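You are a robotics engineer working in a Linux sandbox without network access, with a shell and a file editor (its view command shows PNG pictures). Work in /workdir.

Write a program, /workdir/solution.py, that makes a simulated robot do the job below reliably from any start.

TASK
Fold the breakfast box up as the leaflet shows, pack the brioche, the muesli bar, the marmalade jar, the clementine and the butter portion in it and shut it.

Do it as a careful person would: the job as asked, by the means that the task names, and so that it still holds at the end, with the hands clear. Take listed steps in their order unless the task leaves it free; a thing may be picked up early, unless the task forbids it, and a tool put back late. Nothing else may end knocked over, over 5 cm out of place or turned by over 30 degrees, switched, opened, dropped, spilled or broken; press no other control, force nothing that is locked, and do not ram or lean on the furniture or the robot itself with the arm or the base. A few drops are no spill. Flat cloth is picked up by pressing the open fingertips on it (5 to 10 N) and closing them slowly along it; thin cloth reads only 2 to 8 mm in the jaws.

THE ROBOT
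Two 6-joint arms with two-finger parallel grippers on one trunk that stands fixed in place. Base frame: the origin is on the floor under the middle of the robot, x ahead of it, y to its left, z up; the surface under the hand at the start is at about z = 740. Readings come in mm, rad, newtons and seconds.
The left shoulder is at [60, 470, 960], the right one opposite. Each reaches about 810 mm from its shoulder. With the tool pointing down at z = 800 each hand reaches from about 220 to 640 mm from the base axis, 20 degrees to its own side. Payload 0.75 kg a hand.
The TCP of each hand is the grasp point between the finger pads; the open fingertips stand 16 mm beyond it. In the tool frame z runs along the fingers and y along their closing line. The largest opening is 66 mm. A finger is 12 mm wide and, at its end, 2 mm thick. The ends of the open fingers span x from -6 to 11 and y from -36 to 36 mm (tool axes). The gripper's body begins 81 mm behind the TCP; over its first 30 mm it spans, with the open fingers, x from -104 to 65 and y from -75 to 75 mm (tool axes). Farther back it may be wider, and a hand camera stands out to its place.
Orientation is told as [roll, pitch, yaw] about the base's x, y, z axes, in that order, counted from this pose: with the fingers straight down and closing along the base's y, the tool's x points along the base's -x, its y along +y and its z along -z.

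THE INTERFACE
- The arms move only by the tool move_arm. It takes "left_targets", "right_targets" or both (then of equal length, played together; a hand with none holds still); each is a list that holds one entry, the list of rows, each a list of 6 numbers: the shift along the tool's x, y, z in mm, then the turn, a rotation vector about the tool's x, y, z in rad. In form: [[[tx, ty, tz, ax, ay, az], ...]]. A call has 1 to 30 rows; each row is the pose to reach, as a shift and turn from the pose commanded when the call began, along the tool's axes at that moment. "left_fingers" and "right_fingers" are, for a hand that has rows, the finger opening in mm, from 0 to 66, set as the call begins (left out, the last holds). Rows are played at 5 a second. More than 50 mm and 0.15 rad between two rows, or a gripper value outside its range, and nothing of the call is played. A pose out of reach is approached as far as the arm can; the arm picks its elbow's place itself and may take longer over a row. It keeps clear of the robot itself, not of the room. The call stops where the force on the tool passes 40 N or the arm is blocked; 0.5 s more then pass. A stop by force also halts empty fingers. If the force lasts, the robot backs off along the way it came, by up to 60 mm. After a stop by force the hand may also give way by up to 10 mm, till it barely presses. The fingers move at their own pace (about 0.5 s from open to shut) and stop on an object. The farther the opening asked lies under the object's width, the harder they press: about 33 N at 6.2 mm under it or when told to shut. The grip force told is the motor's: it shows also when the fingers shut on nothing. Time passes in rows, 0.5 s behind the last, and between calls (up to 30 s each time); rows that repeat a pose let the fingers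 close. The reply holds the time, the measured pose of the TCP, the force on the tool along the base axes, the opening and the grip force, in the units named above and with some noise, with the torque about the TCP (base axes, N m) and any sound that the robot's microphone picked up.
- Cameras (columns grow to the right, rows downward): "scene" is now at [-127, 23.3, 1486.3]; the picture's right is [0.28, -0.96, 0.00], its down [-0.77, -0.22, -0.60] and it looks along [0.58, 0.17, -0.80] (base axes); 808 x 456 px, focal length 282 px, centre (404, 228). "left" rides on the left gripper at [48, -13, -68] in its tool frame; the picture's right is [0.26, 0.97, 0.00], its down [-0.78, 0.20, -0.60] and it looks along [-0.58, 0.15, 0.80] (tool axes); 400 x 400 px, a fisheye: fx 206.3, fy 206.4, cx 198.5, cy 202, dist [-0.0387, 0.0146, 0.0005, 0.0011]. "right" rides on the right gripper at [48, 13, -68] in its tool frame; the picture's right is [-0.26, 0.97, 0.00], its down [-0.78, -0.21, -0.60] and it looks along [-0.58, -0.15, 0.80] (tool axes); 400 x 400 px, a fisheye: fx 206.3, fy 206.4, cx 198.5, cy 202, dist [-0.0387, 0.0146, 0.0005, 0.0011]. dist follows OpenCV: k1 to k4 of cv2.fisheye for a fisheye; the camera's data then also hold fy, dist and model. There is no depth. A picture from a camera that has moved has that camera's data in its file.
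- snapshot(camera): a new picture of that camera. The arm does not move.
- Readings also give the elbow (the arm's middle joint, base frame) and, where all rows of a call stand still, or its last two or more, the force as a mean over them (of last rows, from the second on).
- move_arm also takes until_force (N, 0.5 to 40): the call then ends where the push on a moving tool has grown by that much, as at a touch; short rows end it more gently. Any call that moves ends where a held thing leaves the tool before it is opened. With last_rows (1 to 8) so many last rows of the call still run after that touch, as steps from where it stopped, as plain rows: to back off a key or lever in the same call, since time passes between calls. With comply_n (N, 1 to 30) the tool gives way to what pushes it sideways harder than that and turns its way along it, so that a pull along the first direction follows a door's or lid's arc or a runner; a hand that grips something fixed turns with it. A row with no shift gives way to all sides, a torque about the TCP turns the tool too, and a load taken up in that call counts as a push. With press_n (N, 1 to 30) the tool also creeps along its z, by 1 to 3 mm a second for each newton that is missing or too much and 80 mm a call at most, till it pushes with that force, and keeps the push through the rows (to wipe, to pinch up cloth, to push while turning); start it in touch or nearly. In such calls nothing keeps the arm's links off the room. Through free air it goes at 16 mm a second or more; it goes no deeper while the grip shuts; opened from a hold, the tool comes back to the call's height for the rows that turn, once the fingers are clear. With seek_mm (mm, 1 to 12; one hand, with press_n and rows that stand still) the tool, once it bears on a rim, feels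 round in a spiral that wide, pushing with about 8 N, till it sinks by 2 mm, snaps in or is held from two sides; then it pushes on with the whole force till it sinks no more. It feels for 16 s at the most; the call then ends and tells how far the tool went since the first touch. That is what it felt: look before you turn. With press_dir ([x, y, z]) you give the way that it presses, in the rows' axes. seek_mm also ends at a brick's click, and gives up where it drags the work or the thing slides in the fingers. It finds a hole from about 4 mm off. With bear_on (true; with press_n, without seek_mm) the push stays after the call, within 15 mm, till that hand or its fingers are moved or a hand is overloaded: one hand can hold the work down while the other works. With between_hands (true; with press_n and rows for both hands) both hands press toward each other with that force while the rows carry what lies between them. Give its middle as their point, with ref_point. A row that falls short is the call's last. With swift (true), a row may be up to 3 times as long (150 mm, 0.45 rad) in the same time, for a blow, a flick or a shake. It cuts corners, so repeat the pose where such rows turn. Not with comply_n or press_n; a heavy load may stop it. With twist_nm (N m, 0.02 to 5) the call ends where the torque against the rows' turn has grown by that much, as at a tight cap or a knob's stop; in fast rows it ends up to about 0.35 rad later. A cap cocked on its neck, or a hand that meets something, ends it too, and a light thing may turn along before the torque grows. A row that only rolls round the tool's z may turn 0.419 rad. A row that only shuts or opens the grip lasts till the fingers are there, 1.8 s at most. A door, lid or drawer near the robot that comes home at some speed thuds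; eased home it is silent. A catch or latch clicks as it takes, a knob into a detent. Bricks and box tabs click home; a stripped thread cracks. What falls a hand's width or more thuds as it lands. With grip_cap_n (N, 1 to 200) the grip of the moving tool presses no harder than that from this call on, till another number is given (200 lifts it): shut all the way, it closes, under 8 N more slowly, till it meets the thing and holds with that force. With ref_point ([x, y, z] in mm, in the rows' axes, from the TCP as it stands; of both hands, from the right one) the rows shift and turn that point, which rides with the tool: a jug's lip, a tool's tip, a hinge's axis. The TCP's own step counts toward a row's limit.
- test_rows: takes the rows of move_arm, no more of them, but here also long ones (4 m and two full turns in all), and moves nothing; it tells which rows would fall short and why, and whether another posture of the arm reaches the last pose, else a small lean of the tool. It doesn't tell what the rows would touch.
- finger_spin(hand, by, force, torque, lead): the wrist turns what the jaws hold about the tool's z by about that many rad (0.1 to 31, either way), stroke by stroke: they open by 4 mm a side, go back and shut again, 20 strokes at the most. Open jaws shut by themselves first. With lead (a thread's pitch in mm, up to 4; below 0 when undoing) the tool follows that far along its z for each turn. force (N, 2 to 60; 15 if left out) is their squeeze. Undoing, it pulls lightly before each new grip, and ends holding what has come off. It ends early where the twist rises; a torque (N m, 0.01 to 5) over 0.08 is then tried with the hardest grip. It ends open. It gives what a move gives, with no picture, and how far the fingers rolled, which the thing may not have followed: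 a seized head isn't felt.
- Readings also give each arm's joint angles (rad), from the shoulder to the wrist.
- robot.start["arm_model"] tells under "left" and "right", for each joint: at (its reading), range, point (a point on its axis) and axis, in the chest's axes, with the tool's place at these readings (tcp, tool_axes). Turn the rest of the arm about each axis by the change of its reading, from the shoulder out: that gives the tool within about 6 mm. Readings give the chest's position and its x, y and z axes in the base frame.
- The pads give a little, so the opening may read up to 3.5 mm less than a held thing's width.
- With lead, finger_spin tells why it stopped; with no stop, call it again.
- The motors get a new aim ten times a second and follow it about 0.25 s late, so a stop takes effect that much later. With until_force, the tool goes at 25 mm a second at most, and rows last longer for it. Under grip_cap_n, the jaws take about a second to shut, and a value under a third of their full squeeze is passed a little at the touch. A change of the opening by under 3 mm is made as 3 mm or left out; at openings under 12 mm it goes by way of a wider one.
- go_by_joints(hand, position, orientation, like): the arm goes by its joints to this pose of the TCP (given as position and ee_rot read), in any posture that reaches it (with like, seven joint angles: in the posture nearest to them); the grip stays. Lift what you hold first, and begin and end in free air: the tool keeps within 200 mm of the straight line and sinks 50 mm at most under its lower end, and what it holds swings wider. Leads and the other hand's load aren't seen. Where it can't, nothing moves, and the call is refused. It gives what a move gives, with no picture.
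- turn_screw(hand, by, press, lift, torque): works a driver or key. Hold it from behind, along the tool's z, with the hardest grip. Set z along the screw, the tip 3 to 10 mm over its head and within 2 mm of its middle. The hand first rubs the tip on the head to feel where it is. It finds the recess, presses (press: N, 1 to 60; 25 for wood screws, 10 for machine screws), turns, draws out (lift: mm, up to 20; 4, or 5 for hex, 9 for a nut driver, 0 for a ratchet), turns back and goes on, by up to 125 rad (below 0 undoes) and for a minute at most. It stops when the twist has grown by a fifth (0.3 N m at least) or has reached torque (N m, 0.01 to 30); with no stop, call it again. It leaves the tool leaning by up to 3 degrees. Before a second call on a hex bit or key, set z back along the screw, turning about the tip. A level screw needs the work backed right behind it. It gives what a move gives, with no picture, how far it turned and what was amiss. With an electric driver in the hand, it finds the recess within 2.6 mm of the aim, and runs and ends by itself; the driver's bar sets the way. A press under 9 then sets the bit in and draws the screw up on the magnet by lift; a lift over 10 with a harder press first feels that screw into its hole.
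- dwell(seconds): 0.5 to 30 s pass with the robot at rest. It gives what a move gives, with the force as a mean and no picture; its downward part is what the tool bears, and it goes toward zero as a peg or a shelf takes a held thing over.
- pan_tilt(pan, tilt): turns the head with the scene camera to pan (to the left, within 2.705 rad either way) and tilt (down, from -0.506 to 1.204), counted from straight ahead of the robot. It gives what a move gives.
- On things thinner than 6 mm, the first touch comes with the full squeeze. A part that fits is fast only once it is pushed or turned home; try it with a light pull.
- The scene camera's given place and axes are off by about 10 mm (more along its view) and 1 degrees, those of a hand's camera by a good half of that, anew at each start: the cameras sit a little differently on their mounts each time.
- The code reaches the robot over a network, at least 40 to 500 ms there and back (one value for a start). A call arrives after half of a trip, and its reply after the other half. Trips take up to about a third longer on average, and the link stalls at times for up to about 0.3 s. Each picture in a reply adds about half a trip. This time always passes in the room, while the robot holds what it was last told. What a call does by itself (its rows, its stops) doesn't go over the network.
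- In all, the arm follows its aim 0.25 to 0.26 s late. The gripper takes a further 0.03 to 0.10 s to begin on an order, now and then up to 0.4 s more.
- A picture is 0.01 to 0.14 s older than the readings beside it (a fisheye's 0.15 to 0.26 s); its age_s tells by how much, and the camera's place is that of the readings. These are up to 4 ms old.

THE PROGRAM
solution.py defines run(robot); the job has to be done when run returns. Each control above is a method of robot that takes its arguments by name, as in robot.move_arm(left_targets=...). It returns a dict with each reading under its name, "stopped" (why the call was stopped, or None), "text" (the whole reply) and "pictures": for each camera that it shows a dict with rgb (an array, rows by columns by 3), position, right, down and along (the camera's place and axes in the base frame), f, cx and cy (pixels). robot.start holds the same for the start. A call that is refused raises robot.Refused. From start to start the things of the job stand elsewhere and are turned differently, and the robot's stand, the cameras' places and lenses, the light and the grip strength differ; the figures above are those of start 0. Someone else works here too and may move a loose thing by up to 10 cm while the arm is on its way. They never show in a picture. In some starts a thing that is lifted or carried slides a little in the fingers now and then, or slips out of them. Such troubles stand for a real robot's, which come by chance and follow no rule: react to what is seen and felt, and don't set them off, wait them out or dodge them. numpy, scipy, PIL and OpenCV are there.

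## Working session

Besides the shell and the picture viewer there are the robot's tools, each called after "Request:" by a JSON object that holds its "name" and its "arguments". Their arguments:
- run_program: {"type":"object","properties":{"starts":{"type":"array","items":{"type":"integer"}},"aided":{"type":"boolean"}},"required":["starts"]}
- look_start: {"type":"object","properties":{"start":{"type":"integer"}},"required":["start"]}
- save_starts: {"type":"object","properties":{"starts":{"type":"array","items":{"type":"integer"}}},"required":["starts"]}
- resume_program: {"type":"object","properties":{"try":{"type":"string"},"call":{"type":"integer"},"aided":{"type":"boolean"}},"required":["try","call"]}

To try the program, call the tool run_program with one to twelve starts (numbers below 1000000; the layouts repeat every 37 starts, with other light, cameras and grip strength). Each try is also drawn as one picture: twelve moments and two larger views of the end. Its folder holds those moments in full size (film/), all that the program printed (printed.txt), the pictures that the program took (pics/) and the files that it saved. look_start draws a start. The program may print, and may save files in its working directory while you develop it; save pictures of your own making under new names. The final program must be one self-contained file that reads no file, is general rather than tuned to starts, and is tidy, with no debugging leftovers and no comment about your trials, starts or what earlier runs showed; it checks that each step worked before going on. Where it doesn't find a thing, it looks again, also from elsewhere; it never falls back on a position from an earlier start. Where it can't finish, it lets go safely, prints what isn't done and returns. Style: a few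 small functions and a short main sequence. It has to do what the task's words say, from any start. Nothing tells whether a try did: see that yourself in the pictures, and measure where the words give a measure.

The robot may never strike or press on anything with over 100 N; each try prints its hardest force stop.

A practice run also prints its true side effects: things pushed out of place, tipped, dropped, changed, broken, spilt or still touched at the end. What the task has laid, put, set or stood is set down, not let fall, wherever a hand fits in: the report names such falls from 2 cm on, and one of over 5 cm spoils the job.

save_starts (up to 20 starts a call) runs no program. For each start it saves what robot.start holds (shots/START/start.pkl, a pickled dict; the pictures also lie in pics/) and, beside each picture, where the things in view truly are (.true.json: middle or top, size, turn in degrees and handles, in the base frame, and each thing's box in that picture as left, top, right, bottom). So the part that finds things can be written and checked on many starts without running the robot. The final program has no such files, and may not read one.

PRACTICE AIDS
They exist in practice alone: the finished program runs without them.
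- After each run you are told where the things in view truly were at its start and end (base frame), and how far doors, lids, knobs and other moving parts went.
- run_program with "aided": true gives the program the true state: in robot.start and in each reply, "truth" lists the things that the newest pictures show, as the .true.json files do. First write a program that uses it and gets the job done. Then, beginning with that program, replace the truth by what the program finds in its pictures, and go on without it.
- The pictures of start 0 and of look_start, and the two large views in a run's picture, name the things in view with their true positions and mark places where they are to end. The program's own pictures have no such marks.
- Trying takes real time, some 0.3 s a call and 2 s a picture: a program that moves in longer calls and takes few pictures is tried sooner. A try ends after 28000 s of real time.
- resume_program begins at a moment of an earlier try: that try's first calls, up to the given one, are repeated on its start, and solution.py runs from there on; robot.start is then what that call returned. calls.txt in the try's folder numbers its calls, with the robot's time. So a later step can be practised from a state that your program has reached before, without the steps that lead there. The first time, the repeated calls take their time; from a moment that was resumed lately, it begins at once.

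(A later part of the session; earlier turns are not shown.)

Request:
{"name": "run_program", "arguments": {"starts": [0,1,2,4,5,6], "aided": true}}

```text
start 0: the program ran to its end; ended at 1487 s after 602 calls; force stops 2, the hardest at 55 N; side effects: none; picture: runs/104_start0/film.png
truly, at the start (base frame, mm): breakfast box middle [353.0, -138.0, 741.0], turned 149.0 degrees; brioche middle [341.0, 111.0, 757.0], turned -94.0 degrees; breakfast box inside top [353.0, -139.0, 743.0], turned 149.0 degrees; muesli bar middle [425.0, 137.0, 749.0], turned -75.0 degrees; marmalade jar middle [556.0, 177.0, 760.0], turned 20.0 degrees; clementine middle [549.0, 100.0, 759.0], turned 31.0 degrees; butter portion middle [258.0, 223.0, 748.0], turned -97.0 degrees; breakfast box right side middle [241.0, -72.0, 741.0], turned to 0.0 degrees (shut 90.0, open 0.0); breakfast box right front ear middle [303.0, 34.0, 741.0], turned to -0.0 degrees (shut 90.0, open 0.0); breakfast box inner wall middle [450.0, 26.0, 741.0], turned to -0.0 degrees (shut 90.0, open 0.0); breakfast box front wall middle [417.0, -30.0, 741.0], turned to -0.0 degrees (shut 90.0, open 0.0); breakfast box wall top middle [434.0, -2.0, 741.0], turned to -0.0 degrees (shut 90.0, open 0.0); breakfast box right back ear middle [179.0, -177.0, 741.0], turned to 0.0 degrees (shut 90.0, open 0.0); breakfast box back wall middle [290.0, -246.0, 741.0], turned to -0.0 degrees (shut 90.0, open 0.0); breakfast box left side middle [466.0, -204.0, 741.0], turned to 0.0 degrees (shut 90.0, open 0.0); breakfast box left front ear middle [528.0, -99.0, 741.0], turned to -0.0 degrees (shut 90.0, open 0.0)
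truly, at the end (base frame, mm): breakfast box inside top [392.0, -138.0, 743.0], turned -173.0 degrees; name card middle [387.0, 575.0, 766.0], turned -91.0 degrees; breakfast box back wall middle [403.0, -233.0, 771.0], turned to 87.9 degrees (shut 90.0, open 0.0); name card middle [339.0, 576.0, 766.0], turned -91.0 degrees; card holder middle [363.0, 576.0, 748.0], turned -91.0 degrees; hopper lid middle [503.0, 591.0, 756.0], turned -91.0 degrees; breakfast box lid middle [392.0, -143.0, 796.0], turned to 94.1 degrees (shut 90.0, open 0.0); leaflet middle [696.0, -224.0, 873.0], turned -90.0 degrees; breakfast box left lid wing middle [489.0, -129.0, 773.0], turned to 88.3 degrees (shut 90.0, open 0.0); breakfast box right side middle [290.0, -148.0, 771.0], turned to 89.6 degrees (shut 90.0, open 0.0); breakfast box left side middle [492.0, -124.0, 771.0], turned to 89.6 degrees (shut 90.0, open 0.0); cereal hopper middle [520.0, 723.0, 789.0], turned -91.0 degrees; cereal chute middle [411.0, 745.0, 782.0], turned -91.0 degrees
truly, parts that move: breakfast box right side turns from 90 (shut) to 0 (open) degrees: 0 at the start, -0.1 to 144.7 on the way, 89.6 at the end; breakfast box right front ear turns from 90 (shut) to 0 (open) degrees: -0 at the start, -18.9 to 149.9 on the way, 89.6 at the end; breakfast box inner wall turns from 90 (shut) to 0 (open) degrees: -0 at the start, -3.4 to 122.8 on the way, 95.7 at the end; breakfast box front wall turns from 90 (shut) to 0 (open) degrees: -0 at the start, -4.2 to 91.3 on the way, 89.5 at the end; breakfast box wall top turns from 90 (shut) to 0 (open) degrees: -0 at the start, -3.7 to 92.8 on the way, 83.5 at the end; breakfast box right back ear turns from 90 (shut) to 0 (open) degrees: 0 at the start,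 -20.9 to 150.4 on the way, 89.5 at the end; breakfast box back wall turns from 90 (shut) to 0 (open) degrees: -0 at the start, -0.7 to 89.7 on the way, 87.9 at the end; breakfast box left side turns from 90 (shut) to 0 (open) degrees: 0 at the start, -0.1 to 144.9 on the way, 89.6 at the end

start 1: the program ran to its end; ended at 386 s after 165 calls; force stops 0; side effects: none; picture: runs/104_start1/film.png
truly, at the start (base frame, mm): breakfast box middle [452.0, -145.0, 741.0], turned 169.0 degrees; brioche middle [305.0, 127.0, 757.0], turned -62.0 degrees; breakfast box inside top [451.0, -147.0, 743.0], turned 169.0 degrees; muesli bar middle [440.0, 258.0, 749.0], turned -86.0 degrees; marmalade jar middle [509.0, 284.0, 760.0], turned 15.0 degrees; clementine middle [574.0, 181.0, 759.0], turned 60.0 degrees; butter portion middle [498.0, 153.0, 748.0], turned 16.0 degrees; breakfast box right side middle [323.0, -120.0, 741.0], turned to 0.0 degrees (shut 90.0, open 0.0); breakfast box right front ear middle [347.0, 0.0, 741.0], turned to -0.0 degrees (shut 90.0, open 0.0); breakfast box front wall middle [476.0, -22.0, 741.0], turned to -0.0 degrees (shut 90.0, open 0.0); breakfast box wall top middle [482.0, 10.0, 741.0], turned to -0.0 degrees (shut 90.0, open 0.0); breakfast box right back ear middle [300.0, -240.0, 741.0], turned to 0.0 degrees (shut 90.0, open 0.0); breakfast box inner wall middle [488.0, 41.0, 741.0], turned to -0.0 degrees (shut 90.0, open 0.0); breakfast box back wall middle [427.0, -269.0, 741.0], turned to -0.0 degrees (shut 90.0, open 0.0); breakfast box left side middle [580.0, -171.0, 741.0], turned to 0.0 degrees (shut 90.0, open 0.0); breakfast box left front ear middle [603.0, -50.0, 741.0], turned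 to -0.0 degrees (shut 90.0, open 0.0)
truly, at the end (base frame, mm): breakfast box middle [502.0, -256.0, 742.0], turned 174.0 degrees; brioche middle [305.0, 127.0, 757.0], turned -62.0 degrees; breakfast box inside top [502.0, -258.0, 743.0], turned 174.0 degrees; muesli bar middle [440.0, 258.0, 749.0], turned -86.0 degrees; marmalade jar middle [509.0, 284.0, 760.0], turned 15.0 degrees; clementine middle [574.0, 181.0, 759.0], turned 60.0 degrees; butter portion middle [498.0, 153.0, 748.0], turned 16.0 degrees; breakfast box right side middle [397.0, -245.0, 770.0], turned to 81.4 degrees (shut 90.0, open 0.0); breakfast box right back ear middle [380.0, -367.0, 769.0], turned to -9.1 degrees (shut 90.0, open 0.0); breakfast box right front ear middle [407.0, -123.0, 770.0], turned to -3.5 degrees (shut 90.0, open 0.0); breakfast box back wall middle [489.0, -381.0, 741.0], turned to 0.0 degrees (shut 90.0, open 0.0); breakfast box front wall middle [515.0, -131.0, 742.0], turned to -0.0 degrees (shut 90.0, open 0.0); breakfast box wall top middle [518.0, -99.0, 742.0], turned to 1.0 degrees (shut 90.0, open 0.0); breakfast box inner wall middle [521.0, -67.0, 743.0], turned to 1.0 degrees (shut 90.0, open 0.0); breakfast box right lid wing middle [357.0, -493.0, 742.0], turned to 0.0 degrees (shut 90.0, open 0.0); breakfast box left side middle [632.0, -269.0, 742.0], turned to 0.8 degrees (shut 90.0, open 0.0)
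truly, parts that move: breakfast box right side turns from 90 (shut) to 0 (open) degrees: 0 at the start, -0.1 to 146.9 on the way, 81.4 at the end; breakfast box right front ear turns from 90 (shut) to 0 (open) degrees: -0 at the start, -26.4 to 62.1 on the way, -3.5 at the end; breakfast box front wall turns from 90 (shut) to 0 (open) degrees: -0 at the start, -2 to -0 on the way, -0 at the end; breakfast box wall top turns from 90 (shut) to 0 (open) degrees: -0 at the start, -0 to 1.4 on the way, 1 at the end; breakfast box right back ear turns from 90 (shut) to 0 (open) degrees: 0 at the start, -24.9 to 0.4 on the way, -9.1 at the end; breakfast box inner wall turns from 90 (shut) to 0 (open) degrees: -0 at the start, -0 to 1.4 on the way, 1 at the end; breakfast box back wall turns from 90 (shut) to 0 (open) degrees: -0 at the start, -0.2 to 0.5 on the way, 0 at the end; breakfast box left side turns from 90 (shut) to 0 (open) degrees: 0 at the start, 0 to 0.9 on the way, 0.8 at the end

start 2: the program ran to its end; ended at 1432 s after 608 calls; force stops 3, the hardest at 46 N; side effects: none; picture: runs/104_start2/film.png
truly, at the start (base frame, mm): breakfast box middle [338.0, -170.0, 741.0], turned -179.0 degrees; brioche middle [429.0, 167.0, 757.0], turned 120.0 degrees; breakfast box inside top [338.0, -171.0, 743.0], turned -179.0 degrees; muesli bar middle [643.0, 125.0, 749.0], turned 101.0 degrees; marmalade jar middle [527.0, 84.0, 760.0], turned -26.0 degrees; clementine middle [575.0, -78.0, 759.0], turned 104.0 degrees; butter portion middle [275.0, 125.0, 748.0], turned -152.0 degrees; breakfast box front wall middle [335.0, -44.0, 741.0], turned to -0.0 degrees (shut 90.0, open 0.0); breakfast box right side middle [208.0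, -173.0, 741.0], turned to 0.0 degrees (shut 90.0, open 0.0); breakfast box wall top middle [335.0, -11.0, 741.0], turned to -0.0 degrees (shut 90.0, open 0.0); breakfast box inner wall middle [334.0, 20.0, 741.0], turned to -0.0 degrees (shut 90.0, open 0.0); breakfast box right front ear middle [205.0, -50.0, 741.0], turned to -0.0 degrees (shut 90.0, open 0.0); breakfast box left side middle [469.0, -166.0, 741.0], turned to 0.0 degrees (shut 90.0, open 0.0); breakfast box back wall middle [341.0, -295.0, 741.0], turned to -0.0 degrees (shut 90.0, open 0.0); breakfast box left front ear middle [466.0, -44.0, 741.0], turned to -0.0 degrees (shut 90.0, open 0.0); breakfast box right back ear middle [211.0, -295.0, 741.0], turned to 0.0 degrees (shut 90.0, open 0.0)
truly, at the end (base frame, mm): breakfast box middle [395.0, -143.0, 741.0], turned -172.0 degrees; brioche middle [386.0, -206.0, 760.0], turned 8.0 degrees; breakfast box inside top [395.0, -145.0, 743.0], turned -172.0 degrees; muesli bar middle [394.0, -142.0, 752.0], turned 7.0 degrees; marmalade jar middle [432.0, -86.0, 763.0], turned 131.0 degrees; clementine middle [349.0, -99.0, 762.0], turned 171.0 degrees; butter portion middle [469.0, -177.0, 751.0], turned 97.0 degrees; breakfast box lid flap middle [413.0, -276.0, 971.0], turned to 78.8 degrees (shut 90.0, open 0.0); breakfast box lid middle [415.0, -290.0, 873.0], turned to 39.5 degrees (shut 90.0, open 0.0); breakfast box right lid wing middle [315.0, -280.0, 879.0], turned to 88.8 degrees (shut 90.0, open 0.0); breakfast box left lid wing middle [509.0, -254.0, 879.0], turned to 88.3 degrees (shut 90.0, open 0.0); name card middle [462.0, 575.0, 766.0], turned -94.0 degrees; name card middle [414.0, 578.0, 766.0], turned -94.0 degrees;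 breakfast box back wall middle [411.0, -259.0, 762.0], turned to 44.4 degrees (shut 90.0, open 0.0); breakfast box right back ear middle [336.0, -247.0, 771.0], turned to 86.8 degrees (shut 90.0, open 0.0); breakfast box left back ear middle [479.0, -227.0, 771.0], turned to 87.1 degrees (shut 90.0, open 0.0)
truly, parts that move: breakfast box front wall turns from 90 (shut) to 0 (open) degrees: -0 at the start, -3.2 to 90.7 on the way, 89.5 at the end; breakfast box right side turns from 90 (shut) to 0 (open) degrees: 0 at the start, -0.1 to 150.5 on the way, 89.8 at the end; breakfast box wall top turns from 90 (shut) to 0 (open) degrees: -0 at the start, -4 to 94.3 on the way, 94.1 at the end; breakfast box inner wall turns from 90 (shut) to 0 (open) degrees: -0 at the start, -3.7 to 113.7 on the way, 85.2 at the end; breakfast box right front ear turns from 90 (shut) to 0 (open) degrees: -0 at the start, -35.4 to 149.7 on the way, 89.6 at the end; breakfast box left side turns from 90 (shut) to 0 (open) degrees: 0 at the start, -0.1 to 146.5 on the way, 89.7 at the end; breakfast box back wall turns from 90 (shut) to 0 (open) degrees: -0 at the start, -0.8 to 89.5 on the way, 44.4 at the end; breakfast box left front ear turns from 90 (shut) to 0 (open) degrees: -0 at the start, -23.1 to 147.4 on the way, 89.6 at the end

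start 4: the program ran to its end; ended at 1872 s after 713 calls; force stops 1, the hardest at 42 N; side effects: none; picture: runs/104_start4/film.png
truly, at the start (base frame, mm): breakfast box middle [487.0, -150.0, 741.0], turned -169.0 degrees; brioche middle [332.0, 200.0, 757.0], turned 72.0 degrees; breakfast box inside top [487.0, -152.0, 743.0], turned -169.0 degrees; muesli bar middle [428.0, 296.0, 749.0], turned -106.0 degrees; marmalade jar middle [603.0, 285.0, 760.0], turned 122.0 degrees; clementine middle [690.0, 212.0, 759.0], turned 112.0 degrees; butter portion middle [554.0, 146.0, 748.0], turned -4.0 degrees; breakfast box right front ear middle [335.0, -55.0, 741.0], turned to -0.0 degrees (shut 90.0, open 0.0); breakfast box right side middle [359.0, -175.0, 741.0], turned to 0.0 degrees (shut 90.0, open 0.0); breakfast box front wall middle [463.0, -27.0, 741.0], turned to -0.0 degrees (shut 90.0, open 0.0); breakfast box wall top middle [456.0, 5.0, 741.0], turned to -0.0 degrees (shut 90.0, open 0.0); breakfast box inner wall middle [450.0, 36.0, 741.0], turned to -0.0 degrees (shut 90.0, open 0.0); breakfast box right back ear middle [382.0, -295.0, 741.0], turned to 0.0 degrees (shut 90.0, open 0.0); breakfast box left front ear middle [591.0, -5.0, 741.0], turned to -0.0 degrees (shut 90.0, open 0.0); breakfast box back wall middle [511.0, -273.0, 741.0], turned to -0.0 degrees (shut 90.0, open 0.0); name card middle [426.0, 632.0, 766.0], turned -89.0 degrees
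truly, at the end (base frame, mm): breakfast box inside top [398.0, -149.0, 743.0], turned -173.0 degrees; breakfast box back wall middle [410.0, -244.0, 771.0], turned to 88.6 degrees (shut 90.0, open 0.0); name card middle [426.0, 632.0, 766.0], turned -89.0 degrees; name card middle [378.0, 631.0, 766.0], turned -89.0 degrees; breakfast box lid middle [399.0, -154.0, 796.0], turned to 93.4 degrees (shut 90.0, open 0.0); card holder middle [402.0, 631.0, 748.0], turned -89.0 degrees; breakfast box right lid wing middle [302.0, -163.0, 773.0], turned to 89.1 degrees (shut 90.0, open 0.0); breakfast box left lid wing middle [496.0, -139.0, 773.0], turned to 88.3 degrees (shut 90.0, open 0.0); breakfast box right side middle [297.0, -160.0, 771.0], turned to 89.6 degrees (shut 90.0, open 0.0); hopper lid middle [541.0, 651.0, 756.0], turned -89.0 degrees; breakfast box left side middle [499.0, -135.0, 771.0], turned to 89.6 degrees (shut 90.0, open 0.0)
truly, parts that move: breakfast box right front ear turns from 90 (shut) to 0 (open) degrees: -0 at the start, -30 to 149.4 on the way, 89.6 at the end; breakfast box right side turns from 90 (shut) to 0 (open) degrees: 0 at the start, -0.1 to 148.5 on the way, 89.6 at the end; breakfast box front wall turns from 90 (shut) to 0 (open) degrees: -0 at the start, -1.9 to 91.4 on the way, 89.6 at the end; breakfast box wall top turns from 90 (shut) to 0 (open) degrees: -0 at the start, -0.5 to 91.7 on the way, 82.6 at the end; breakfast box inner wall turns from 90 (shut) to 0 (open) degrees: -0 at the start, -0.3 to 121.3 on the way, 96.6 at the end; breakfast box right back ear turns from 90 (shut) to 0 (open) degrees: 0 at the start, -28.7 to 149.8 on the way, 90.4 at the end; breakfast box left front ear turns from 90 (shut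) to 0 (open) degrees: -0 at the start, -15.9 to 149.4 on the way, 89.6 at the end; breakfast box back wall turns from 90 (shut) to 0 (open) degrees: -0 at the start, -0.9 to 90.4 on the way, 88.6 at the end

start 5: the program ran to its end; ended at 326 s after 158 calls; force stops 0; side effects: none; picture: runs/104_start5/film.png
truly, at the start (base frame, mm): breakfast box middle [334.0, -258.0, 741.0], turned -179.0 degrees; brioche middle [384.0, 14.0, 757.0], turned -96.0 degrees; breakfast box inside top [334.0, -259.0, 743.0], turned -179.0 degrees; muesli bar middle [463.0, 160.0, 749.0], turned 40.0 degrees; marmalade jar middle [603.0, -69.0, 760.0], turned -152.0 degrees; clementine middle [302.0, 114.0, 759.0], turned -75.0 degrees; butter portion middle [510.0, -24.0, 748.0], turned -29.0 degrees; breakfast box front wall middle [332.0, -132.0, 741.0], turned to -0.0 degrees (shut 90.0, open 0.0); breakfast box left side middle [465.0, -255.0, 741.0], turned to 0.0 degrees (shut 90.0, open 0.0); breakfast box wall top middle [331.0, -100.0, 741.0], turned to -0.0 degrees (shut 90.0, open 0.0); breakfast box right side middle [203.0, -260.0, 741.0], turned to -0.0 degrees (shut 90.0, open 0.0); breakfast box inner wall middle [331.0, -68.0, 741.0], turned to -0.0 degrees (shut 90.0, open 0.0); breakfast box back wall middle [336.0, -383.0, 741.0], turned to -0.0 degrees (shut 90.0, open 0.0); breakfast box left front ear middle [462.0, -133.0, 741.0], turned to -0.0 degrees (shut 90.0, open 0.0); breakfast box right front ear middle [201.0, -137.0, 741.0], turned to -0.0 degrees (shut 90.0, open 0.0); breakfast box left back ear middle [467.0, -378.0, 741.0], turned to 0.0 degrees (shut 90.0, open 0.0)
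truly, at the end (base frame, mm): breakfast box middle [302.0, -278.0, 742.0], turned 149.0 degrees; brioche middle [384.0, 14.0, 757.0], turned -96.0 degrees; breakfast box inside top [301.0, -279.0, 743.0], turned 149.0 degrees; muesli bar middle [463.0, 160.0, 749.0], turned 40.0 degrees; marmalade jar middle [603.0, -69.0, 760.0], turned -152.0 degrees; clementine middle [302.0, 114.0, 759.0], turned -75.0 degrees; butter portion middle [510.0, -24.0, 748.0], turned -29.0 degrees; breakfast box left side middle [396.0, -333.0, 770.0], turned to 74.4 degrees (shut 90.0, open 0.0); breakfast box left front ear middle [459.0, -228.0, 769.0], turned to -0.8 degrees (shut 90.0, open 0.0); breakfast box left back ear middle [331.0, -438.0, 770.0], turned to 4.6 degrees (shut 90.0, open 0.0); breakfast box front wall middle [366.0, -169.0, 742.0], turned to 0.0 degrees (shut 90.0, open 0.0); breakfast box back wall middle [238.0, -386.0, 741.0], turned to -0.0 degrees (shut 90.0, open 0.0); breakfast box wall top middle [383.0, -142.0, 742.0], turned to -0.0 degrees (shut 90.0, open 0.0); breakfast box inner wall middle [399.0, -114.0, 742.0], turned to 0.0 degrees (shut 90.0, open 0.0); breakfast box left lid wing middle [277.0, -554.0, 742.0], turned to 0.0 degrees (shut 90.0, open 0.0); breakfast box right side middle [190.0, -211.0, 742.0], turned to 1.0 degrees (shut 90.0, open 0.0)
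truly, parts that move: breakfast box front wall turns from 90 (shut) to 0 (open) degrees: -0 at the start, -0 to 0.4 on the way, 0 at the end; breakfast box left side turns from 90 (shut) to 0 (open) degrees: 0 at the start, -0.5 to 136.9 on the way, 74.4 at the end; breakfast box wall top turns from 90 (shut) to 0 (open) degrees: -0 at the start, -0 to -0 on the way, -0 at the end; breakfast box right side turns from 90 (shut) to 0 (open) degrees: -0 at the start, -0 to 1.3 on the way, 1 at the end; breakfast box inner wall turns from 90 (shut) to 0 (open) degrees: -0 at the start, -0 to -0 on the way, 0 at the end; breakfast box back wall turns from 90 (shut) to 0 (open) degrees: -0 at the start, -1.4 to -0 on the way, -0 at the end; breakfast box left front ear turns from 90 (shut) to 0 (open) degrees: -0 at the start, -4.5 to 0.3 on the way, -0.8 at the end; breakfast box right front ear turns from 90 (shut) to 0 (open) degrees: -0 at the start, -0 to 0.7 on the way, 0.5 at the end

start 6: the program ran to its end; ended at 1488 s after 617 calls; force stops 1, the hardest at 51 N; side effects: none; picture: runs/104_start6/film.png
truly, at the start (base frame, mm): breakfast box middle [347.0, -245.0, 741.0], turned 138.0 degrees; brioche middle [345.0, 165.0, 757.0], turned -169.0 degrees; breakfast box inside top [345.0, -246.0, 743.0], turned 138.0 degrees; muesli bar middle [577.0, 59.0, 749.0], turned -81.0 degrees; marmalade jar middle [452.0, 134.0, 760.0], turned 44.0 degrees; clementine middle [310.0, 18.0, 759.0], turned 129.0 degrees; butter portion middle [452.0, 12.0, 748.0], turned 73.0 degrees; breakfast box front wall middle [431.0, -152.0, 741.0], turned to -0.0 degrees (shut 90.0, open 0.0); breakfast box right side middle [250.0, -157.0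, 741.0], turned to 0.0 degrees (shut 90.0, open 0.0); breakfast box wall top middle [453.0, -128.0, 741.0], turned to -0.0 degrees (shut 90.0, open 0.0); breakfast box left side middle [443.0, -333.0, 741.0], turned to 0.0 degrees (shut 90.0, open 0.0); breakfast box back wall middle [262.0, -338.0, 741.0], turned to -0.0 degrees (shut 90.0, open 0.0); breakfast box right front ear middle [332.0, -66.0, 741.0], turned to -0.0 degrees (shut 90.0, open 0.0); breakfast box inner wall middle [474.0, -104.0, 741.0], turned to -0.0 degrees (shut 90.0, open 0.0); breakfast box left front ear middle [526.0, -242.0, 741.0], turned to -0.0 degrees (shut 90.0, open 0.0); breakfast box right back ear middle [168.0, -248.0, 741.0], turned to 0.0 degrees (shut 90.0, open 0.0)
truly, at the end (base frame, mm): breakfast box inside top [392.0, -162.0, 743.0], turned 180.0 degrees; name card middle [388.0, 512.0, 766.0], turned -95.0 degrees; name card middle [340.0, 516.0, 766.0], turned -95.0 degrees; leaflet middle [665.0, -370.0, 873.0], turned -88.0 degrees; breakfast box back wall middle [392.0, -258.0, 771.0], turned to 88.8 degrees (shut 90.0, open 0.0); card holder middle [364.0, 514.0, 748.0], turned -95.0 degrees; hopper lid middle [505.0, 519.0, 756.0], turned -95.0 degrees; breakfast box lid middle [392.0, -167.0, 796.0], turned to 93.3 degrees (shut 90.0, open 0.0); cereal hopper middle [531.0, 650.0, 789.0], turned -95.0 degrees; cereal chute middle [423.0, 680.0, 782.0], turned -95.0 degrees; breakfast box left lid wing middle [490.0, -164.0, 773.0], turned to 88.3 degrees (shut 90.0, open 0.0); breakfast box left side middle [494.0, -161.0, 771.0], turned to 89.6 degrees (shut 90.0, open 0.0); breakfast box right lid wing middle [294.0, -164.0, 773.0], turned to 88.3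 degrees (shut 90.0, open 0.0); breakfast box right side middle [290.0, -160.0, 771.0], turned to 89.6 degrees (shut 90.0, open 0.0); paddle wheel middle [324.0, 688.0, 760.0], turned -95.0 degrees
truly, parts that move: breakfast box front wall turns from 90 (shut) to 0 (open) degrees: -0 at the start, -1.8 to 91.4 on the way, 89.6 at the end; breakfast box right side turns from 90 (shut) to 0 (open) degrees: 0 at the start, -0.1 to 149.2 on the way, 89.6 at the end; breakfast box wall top turns from 90 (shut) to 0 (open) degrees: -0 at the start, -0.4 to 90.1 on the way, 80.1 at the end; breakfast box left side turns from 90 (shut) to 0 (open) degrees: 0 at the start, -0.1 to 147.5 on the way, 89.6 at the end; breakfast box back wall turns from 90 (shut) to 0 (open) degrees: -0 at the start, -0.7 to 88.8 on the way, 88.8 at the end; breakfast box right front ear turns from 90 (shut) to 0 (open) degrees: -0 at the start, -31.7 to 149.9 on the way, 89.6 at the end; breakfast box inner wall turns from 90 (shut) to 0 (open) degrees: -0 at the start, -0.2 to 121.7 on the way, 99.1 at the end; breakfast box left front ear turns from 90 (shut) to 0 (open) degrees: -0 at the start, -26.4 to 149.1 on the way, 89.6 at the end
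```

```bash
cd /workdir && ./brief 104
```

```text
06:57:54
#### runs/104_start0 raise_sid:36 flatten:74 flatten:173 fold_ears:233 fold_fron:309 raise_bac:367 fold_lid_:394 pack:449 shut_lid:582 end:602 
  look 145 ERR [-1.4 -3.  -0.2] {}
  look 173 ERR [-0.8  0.9 -0.1] {'near': (21, 28)}
  look 182 ERR [-0.6 -3.2 -0. ] {'near': (17, 20), 'far': (77, 80)}
  look 193 ERR [-0.9 -2.3 -0.1] {'near': (32, 37)}
  look 197 ERR [ 0.9 -3.  -0.3] {'near': (32, 37)}
  look 206 ERR [ 0.6 -1.9  0.1] {'near': (45, 49)}
  look 210 ERR [ 1.7 -4.   0. ] {'near': (45, 49)}
  !! stopped in row 2 (right hand): the force on the tool passed its limit at 40 N (the readings are from after the stop); the com
  !! stopped in row 4 (right hand): the force on the tool passed its limit at 55 N (the readings are from after the stop); the com
  look 433 ERR [-1.4 -0.3  0. ] {'lid': (0, -3)}
  look 438 ERR [-1.6 -0.6 -0.1] {'lid': (0, -3)}
  look 579 ERR [-0.1  1.3 -0.1] {'near': (86, 90)}
#### runs/104_start1 raise_sid:36 flatten:90 
  look 90 ERR [-0.5 -0.8 -0. ] {'near': (23, 27)}
  look 99 ERR [-0.   2.3 -0.1] {'near front ear': (6, 10)}
  look 109 ERR [-0.  -0.1 -0.1] {'near': (31, 36), 'near front ear': (6, 10)}
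  look 113 ERR [ 0.8 -0.2  0. ] {'near front ear': (6, 10)}
  look 122 ERR [ 0.2 -0.6 -0.1] {'near front ear': (6, 10)}
  look 127 ERR [ 1.3 -3.3 -0.1] {'near': (45, 48), 'near front ear': (6, 10)}
    raise Trouble(f"the {side} side doesn't stay up")
<run_path>.Trouble: the near side doesn't stay up
#### runs/104_start2 raise_sid:36 flatten:63 flatten:188 fold_ears:235 fold_fron:313 raise_bac:371 fold_lid_:398 pack:453 shut_lid:587 end:608 
  look 113 ERR [-0.4 -3.1 -0. ] {}
  look 120 ERR [-0.  -5.7  0.1] {}
  !! stopped in row 9 (right hand): the force on the tool passed its limit at 46 N (the readings are from after the stop); the com
  !! stopped in row 9 (right hand): the force on the tool passed its limit at 44 N (the readings are from after the stop); the com
  look 188 ERR [-2.2 -1.7  0.1] {'near': (20, 28), 'near back ear': (27, 22)}
  look 208 ERR [-0.9 -3.2 -0.1] {'near': (32, 38)}
  look 212 ERR [ 0.8 -2.3 -0.2] {'near': (33, 38)}
  look 221 ERR [ 1.1 -2.7 -0.1] {'near': (46, 50), 'near back ear': (6, 9)}
  look 225 ERR [ 1.5 -2.3 -0. ] {'near': (47, 50), 'near back ear': (6, 9)}
  look 311 ERR [ 1.3 -0.1  0.2] {'far front ear': (104, 85)}
  look 318 ERR [-1.6 -0.4 -0.1] {'far front ear': (104, 85)}
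  look 325 ERR [-0.7  0.2 -0.2] {'far front ear': (104, 85)}
#### runs/104_start4 raise_sid:36 flatten:109 flatten:265 fold_ears:310 fold_fron:387 raise_bac:445 fold_lid_:471 pack:526 shut_lid:692 end:713 
  look 109 ERR [ 1.2 -2.3  0.1] {'near': (20, 28)}
  look 119 ERR [ 2.1 -2.3 -0. ] {'near front ear': (6, 10)}
  look 130 ERR [ 1.6 -2.4 -0.1] {'near front ear': (6, 10), 'near': (31, 38)}
  look 134 ERR [ 4.4 -4.3 -0.3] {'near front ear': (6, 10), 'near': (32, 38)}
  look 143 ERR [ 3.4 -3.9 -0.2] {'near front ear': (6, 10), 'near': (43, 49)}
  look 147 ERR [ 3.  -2.6 -0.2] {'near front ear': (6, 10)}
  look 156 ERR [ 2.1 -2.1 -0.3] {'near front ear': (6, 10)}
  look 160 ERR [ 2.7 -2.3 -0.3] {'near front ear': (6, 10)}
  !! right hand out of reach, approached as far as the arm can: row 1 (row 1: joint 2, 6 at its end (1 is at the shoulder); short 
  !! right hand out of reach, approached as far as the arm can: row 1 (row 1: joint 2, 6 at its end (1 is at the shoulder); short 
  !! right hand out of reach, approached as far as the arm can: row 2 (row 2: joint 2, 6 at its end (1 is at the shoulder); short 
  !! right hand out of reach, approached as far as the arm can: row 7 (row 7: joint 2 at its end (1 is at the shoulder); short by 
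#### runs/104_start5 raise_sid:36 flatten:85 
    raise Trouble(f"the {side} side doesn't stay up")
<run_path>.Trouble: the far side doesn't stay up
#### runs/104_start6 raise_sid:36 flatten:105 flatten:200 fold_ears:246 fold_fron:322 raise_bac:378 fold_lid_:404 pack:459 shut_lid:598 end:617 
  look 218 ERR [1.  0.4 0.1] {'near': (34, 38)}
  look 320 ERR [-0.8 -0.   0.3] {'far front ear': (106, 83)}
  look 327 ERR [ 0.2  1.2 -0.1] {'far front ear': (106, 83)}
  look 334 ERR [0.8 0.6 0.1] {'far front ear': (106, 83)}
  !! stopped in row 2 (right hand): the force on the tool passed its limit at 51 N (the readings are from after the stop); the com
  look 404 ERR [ 0.1 -1.1 -0.2] {'near back ear': (83, 86)}
  look 410 ERR [ 0.7 -0.6 -0.3] {'near back ear': (83, 86)}
  look 418 ERR [ 0.5 -0.1  0.3] {'near back ear': (83, 86)}
  look 433 ERR [-0.8 -1.2 -0.1] {'near back ear': (83, 86)}
  look 448 ERR [ 0.  -0.8  0.2] {'near back ear': (83, 86)}
  look 464 ERR [ 1.2 -0.5  0.3] {'near back ear': (83, 86)}
  look 471 ERR [ 0.7 -0.1 -0. ] {'near back ear': (83, 86)}
```

```bash
cd /workdir && for s in 0 1 2 4 5 6; do echo "## $s"; grep -E -A1 '^low' runs/104_start$s/log.txt | grep -v '^--' | sed -E 's/ ERR.*//; s/(top|inner|front|lid|flap|back|farW|nearW)=-?[0-9]+ //g' | paste - - | cut -c1-170; done; for s in 0 2 4 6; do echo "## $s"; grep -E -B2 '!! stopped' runs/104_start$s/log.txt | cut -c1-100; done; echo; sed -n '/== shut_lid/,$p' runs/104_start2/log.txt | cut -c1-140
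```

```text
## 0
low e[ 1 -3 -3] F[-2 -6 19] o16 box[353, -171, 741] -30 t0 far=138 farFE=-3 farBE=-3 	  look 119 box[344, -165, 742] -29 t0 far=77 farFE=-0 
low e[ 6 -4 -1] F[ 2 -3 19] o16 box[343, -164, 741] -30 t0 far=140 farFE=-7 farBE=-7 	  look 133 box[333, -158, 742] -29 t0 far=82 farBE=-3 
low e[ 3  3 -4] F[-8 -5 20] o17 box[459, -192, 741] -1 t0 near=141 nearBE=-8 nearFE=-8 	  look 233 box[464, -193, 742] -2 t0 near=81 nearBE=-3 nearFE=-5 
## 1
low e[ 3  2 -7] F[-4 -1 18] o17 box[454, -253, 741] -3 t0 near=138 nearBE=-4 nearFE=-3 	  look 137 box[464, -259, 742] -5 t0 near=65 nearBE=-1 nearFE=7 
low e[ 2  4 -7] F[-3 -2 19] o17 box[481, -257, 741] -6 t0 near=140 nearBE=-6 nearFE=-6 	  look 151 box[485, -257, 742] -5 t0 near=77 nearBE=0 nearFE=-3 
low e[ 2  4 -4] F[-12  -6  20] o17 box[496, -255, 741] -6 t0 near=142 nearBE=-11 nearFE=-13 	  look 165 box[502, -256, 742] -6 t0 near=81 nearBE=-9 nearFE=-4 
## 2
low e[8 2 2] F[ 5  2 16] o16 box[335, -158, 741] 0 t0 far=140 farFE=-7 farBE=-7 	  look 108 box[323, -159, 742] 2 t0 far=85 farBE=-3 
low e[ 1  2 -1] F[-16 -12  28] o18 box[419, -163, 741] 13 t0 near=143 nearBE=-13 nearFE=-12 	  look 235 box[426, -162, 742] 13 t0 near=87 nearBE=-7 nearFE=-14 
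## 4
low e[ 2  1 -4] F[-14  -7  23] o18 box[478, -254, 741] 19 t0 near=143 nearBE=-12 nearFE=-13 	  look 170 box[485, -253, 742] 19 t0 near=83 nearFE=-4 
low e[5 1 0] F[ 4  1 16] o16 box[399, -156, 741] -1 t0 far=139 farFE=-5 farBE=-4 	  look 310 box[389, -157, 742] 0 t0 far=83 farFE=-2 farBE=-2 
## 5
low e[-3 -2 -8] F[ 1 -3 12] o13 box[330, -301, 741] -31 t0 far=125 farBE=1 	  look 130 box[335, -299, 742] -32 t0 far=64 farBE=8 
low e[ 0 -4 -7] F[ 1 -2 17] o16 box[322, -293, 741] -31 t0 far=136 farFE=-3 farBE=-3 	  look 144 box[318, -287, 742] -31 t0 far=74 farFE=-1 farBE=5 
low e[ 0 -4 -7] F[ 3 -2 15] o15 box[304, -282, 741] -30 t0 far=137 farFE=-3 farBE=-2 	  look 158 box[302, -278, 742] -31 t0 far=74 farFE=-1 farBE=5 
## 6
low e[ 6 -3 -1] F[ 0 -6 22] o18 box[318, -250, 741] -37 t0 far=141 farFE=-8 farBE=-8 	  look 150 box[307, -244, 742] -35 t0 far=86 farFE=-9 farBE=-3 
low e[-1  1 -3] F[-12  -4  24] o20 box[420, -333, 741] -2 t0 near=142 nearBE=-10 nearFE=-10 	  look 246 box[429, -334, 742] -3 t0 near=86 nearBE=-12 nearFE=-5 
## 0
bear 25 e[-2 -4 -6] F[ 4  5 28] o10 box[411, -143, 741] 5 t0 
bear 29 e[-2 -4 -6] F[-6 -3 30] o10 box[411, -143, 741] 5 t0 top=93 inner=88 
  !! stopped in row 2 (right hand): the force on the tool passed its limit at 40 N (the readings are
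bear 31 e[0 0 0] F[-7 -7  3] o10 box[411, -143, 742] 5 t0 far=90 near=90 
  !! stopped in row 4 (right hand): the force on the tool passed its limit at 55 N (the readings are
## 2
frame [ 409. -182.   13.] foot 1.1 [1.0, 1.1] 2s
  look 125 box[400, -175, 742] 13 t0 
  !! stopped in row 9 (right hand): the force on the tool passed its limit at 46 N (the readings are
--
  look 135 box[399, -169, 742] 13 t0 
  look 139 box[399, -169, 742] 13 t0 
  !! stopped in row 9 (right hand): the force on the tool passed its limit at 44 N (the readings are
--
tuck e[ 6  4 -1] F[-5  7  2] o20 box[387, -149, 741] 7 t0 flap=92 lid=72 
down e[ 5  3 -2] F[1 2 3] o20 box[389, -151, 741] 7 t0 flap=96 lid=74 
  !! stopped in row 7 (right hand): the force on the tool passed its limit at 42 N (the readings are
## 4
bear 32 e[-3 -1 -4] F[11  8 34] o10 box[448, -189, 741] -21 t0 
bear 30 e[-3 -1 -4] F[-3 -2 18] o10 box[448, -189, 741] -21 t0 
  !! stopped in row 2 (right hand): the force on the tool passed its limit at 42 N (the readings are
## 6
bear 30 e[ 0 -1 -4] F[14  9 36] o8 box[426, -186, 741] -24 t0 top=89 inner=91 
bear 26 e[-1 -2 -4] F[ 6  2 13] o8 box[426, -187, 741] -24 t0 
  !! stopped in row 2 (right hand): the force on the tool passed its limit at 51 N (the readings are

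== shut_lid 587 t=1371
frame [ 395. -142.    7.] foot 2.2 [1.9, 2.5, 3.3] 1s
  look 593 box[386, -143, 741] 7 t0 
pushed e[-1 -1 -6] F[-6 -7  1] o0 box[386, -143, 741] 7 t0 top=87 inner=92 lid=66 
tuck e[ 6  4 -1] F[-5  7  2] o20 box[387, -149, 741] 7 t0 flap=92 lid=72 
down e[ 5  3 -2] F[1 2 3] o20 box[389, -151, 741] 7 t0 flap=96 lid=74 
  !! stopped in row 7 (right hand): the force on the tool passed its limit at 42 N (the readings are from after the stop); the commanded pos
home e[0 0 0] F[1 2 5] o0 box[395, -144, 741] 8 t0 top=94 inner=86 
  look 607 box[395, -143, 741] 8 t0 flap=79 lid=40 nearBE=87  ERR [ 0.7 -0.1 -0.2] {'lid': (85, 40), 'flap': (87, 79)}
== end 608 t=1432
```

```bash
cd /workdir && grep -E '^(cal|frame|shut|rolled)' runs/104_start5/log.txt | cut -c1-150; echo; grep -B6 -A14 -m1 'out of reach' runs/104_start4/log.txt | cut -c1-110; grep -c 'out of reach' runs/104_start4/log.txt
```

```text
cal [ 0.5 -0.2  0.2] [-5. -7.  6. 16. -1. 37.] [ -2.  -1.  -3.  12.   6. -44.] [ 622.2 -336.7    0.7] [ 152.8 -932.4   -3.1]
frame [ 335. -320.    1.] foot 1.1 [2.8, 2.2] 0s
frame [ 338. -302.    1.] foot 1.0 [2.6, 2.3] 0s
frame [ 365. -320.  -35.] foot 1.1 [2.3, 2.7, 1.0] 1s
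frame [ 361. -319.  -34.] foot 1.0 [2.3, 2.7, 1.0] 1s
rolled e[-1  1  2] F[-6  0 22] o49 box[358, -314, 741] -37 t0 far=72 
rolled e[0 2 0] F[-4 -1 20] o39 box[363, -315, 741] -36 t0 far=94 
shut e[-1  2 -2] F[ 6  2 -1] o2 box[356, -312, 741] -35 t0 far=85 
shut e[-1  0 -2] F[ 5  2 -4] o2 box[335, -297, 742] -32 t0 far=87 
shut e[ 0 -1 -1] F[ 6  2 -3] o2 box[318, -288, 743] -31 t1 far=86 

  look 170 box[485, -253, 742] 19 t0 near=83 nearFE=-4 
frame [ 485. -200.   14.] foot -0.0 [-4.5, 3.2] 1s
  look 175 box[485, -253, 742] 19 t0 
  look 182 box[487, -208, 742] 14 t0 
frame [ 486. -202.   14.] foot -0.1 [-4.5, 2.8] 1s
  look 187 box[487, -208, 742] 14 t0 
  !! right hand out of reach, approached as far as the arm can: row 1 (row 1: joint 2, 6 at its end (1 is at t
  !! right hand out of reach, approached as far as the arm can: row 1 (row 1: joint 2, 6 at its end (1 is at t
pinch e[0 0 0] F[ 3  1 15] o58 box[488, -210, 742] 13 t0 
  !! right hand out of reach, approached as far as the arm can: row 2 (row 2: joint 2, 6 at its end (1 is at t
roll e[0 0 0] F[15  4 20] o58 box[488, -210, 742] 13 t0 
  !! right hand out of reach, approached as far as the arm can: row 7 (row 7: joint 2 at its end (1 is at the 
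  look 197 box[476, -203, 742] 16 t0 
  look 201 box[476, -203, 742] 16 t0 
  !! right hand out of reach, approached as far as the arm can: row 1 (row 1: joint 6 at its end (1 is at the 
  !! right hand out of reach, approached as far as the arm can: row 8 (row 8: joint 6 at its end (1 is at the 
  !! right hand out of reach, approached as far as the arm can: row 2 (row 2: joint 2, 6 at its end (1 is at t
  !! right hand out of reach, approached as far as the arm can: row 2 (row 2: joint 2, 6 at its end (1 is at t
pinch e[0 0 0] F[ 3  0 15] o65 box[476, -203, 742] 16 t0 
  !! right hand out of reach, approached as far as the arm can: row 11 (row 11: joint 2 at its end (1 is at th
roll e[0 0 0] F[ 2  1 20] o64 box[476, -206, 742] 17 t0 farBE=20 
12
```

```bash
cd /workdir && ls && ls dev && wc -l dev/p*.py dev/dbg.py dev/aid.py && cat mk res last brief
```

```text
brief
dev
last
mk
pics
res
runs
shots
solution.py
start0
view
aid.py
all.pkl
an10.py
an9.py
armdata.pkl
armfit.py
armfit2.py
dbg.py
e1.py
e10.py
e11.py
e12.py
e13.py
e14.py
e15.py
e16.py
e17.py
e18.py
e19.py
e2.py
e20.py
e21.py
e22.py
e23.py
e24.py
e25.py
e26.py
e27.py
e28.py
e29.py
e3.py
e30.py
e31.py
e32.py
e33.py
e34.py
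e35.py
e36.py
e37.py
e38.py
e39.py
e4.py
e40.py
e41.py
e42.py
e43.py
e44.py
e45.py
e46.py
e47.py
e48.py
e49.py
e5.py
e50.py
e51.py
e52.py
e53.py
e54.py
e55.py
e6.py
e7.py
e8.py
e9.py
e_cal.py
f1.py
fingfit.py
fitshape.py
flatfit.py
kin.py
lay.py
lib0.py
mont.py
off.py
p1_arm.py
p2_box.py
p2b_food.py
p3_room.py
p4_see.py
p5_fold.py
p6_front.py
p7_lid.py
p7b_pack.py
p8_job.py
plan0.py
rooms.pkl
sub.py
t1.py
t_cal.py
t_cal2.py
t_food.py
t_lay.py
t_pack.py
t_track.py
top.py
vis0.py
  290 dev/p1_arm.py
   77 dev/p2_box.py
   37 dev/p2b_food.py
   65 dev/p3_room.py
  349 dev/p4_see.py
  270 dev/p5_fold.py
   98 dev/p6_front.py
  100 dev/p7_lid.py
  144 dev/p7b_pack.py
   83 dev/p8_job.py
   20 dev/plan0.py
   62 dev/dbg.py
   93 dev/aid.py
 1688 total
#!/bin/sh
cd /workdir; cat dev/p1_arm.py dev/p2_box.py dev/p2b_food.py dev/p3_room.py dev/p4_see.py dev/p5_fold.py dev/p6_front.py dev/p7_lid.py dev/p7b_pack.py dev/p8_job.py dev/dbg.py dev/aid.py "$@" > solution.py
#!/usr/bin/env python
import sys, pickle, base64, subprocess
args = sys.argv[1:]; scripts = [a for a in args if a.endswith('.py')]; ss = []
for a in args:
    if a in scripts: continue
    run, name = a.split(':'); s = pickle.load(open(f'/workdir/runs/{run}/log.pkl', 'rb'))['marks'][name]; ss.append(s); print('resume', run, 'call', s['n'])
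subprocess.run(['/workdir/mk', *scripts])
open('/workdir/solution.py', 'a').write('\nSTATE = %r\n' % base64.b64encode(pickle.dumps(ss)))
#!/bin/sh
cd /workdir; date +%T; for d in $(ls -d runs/* | tail -${1:-1}); do echo $d; cut -c1-${2:-200} $d/log.txt; done
#!/bin/sh
cd /workdir; date +%T; for d in $(ls -d runs/${1}_*); do echo "#### $d $(grep '^==' $d/log.txt | awk '{printf "%s:%s ", substr($2,1,9), $(NF-1)}')"; grep -E 'ERR|!!|Error|Trouble|^home' $d/log.txt | sed -E 's/box\[.* ERR/ERR/' | cut -c1-${2:-130} | head -${3:-12}; done
```

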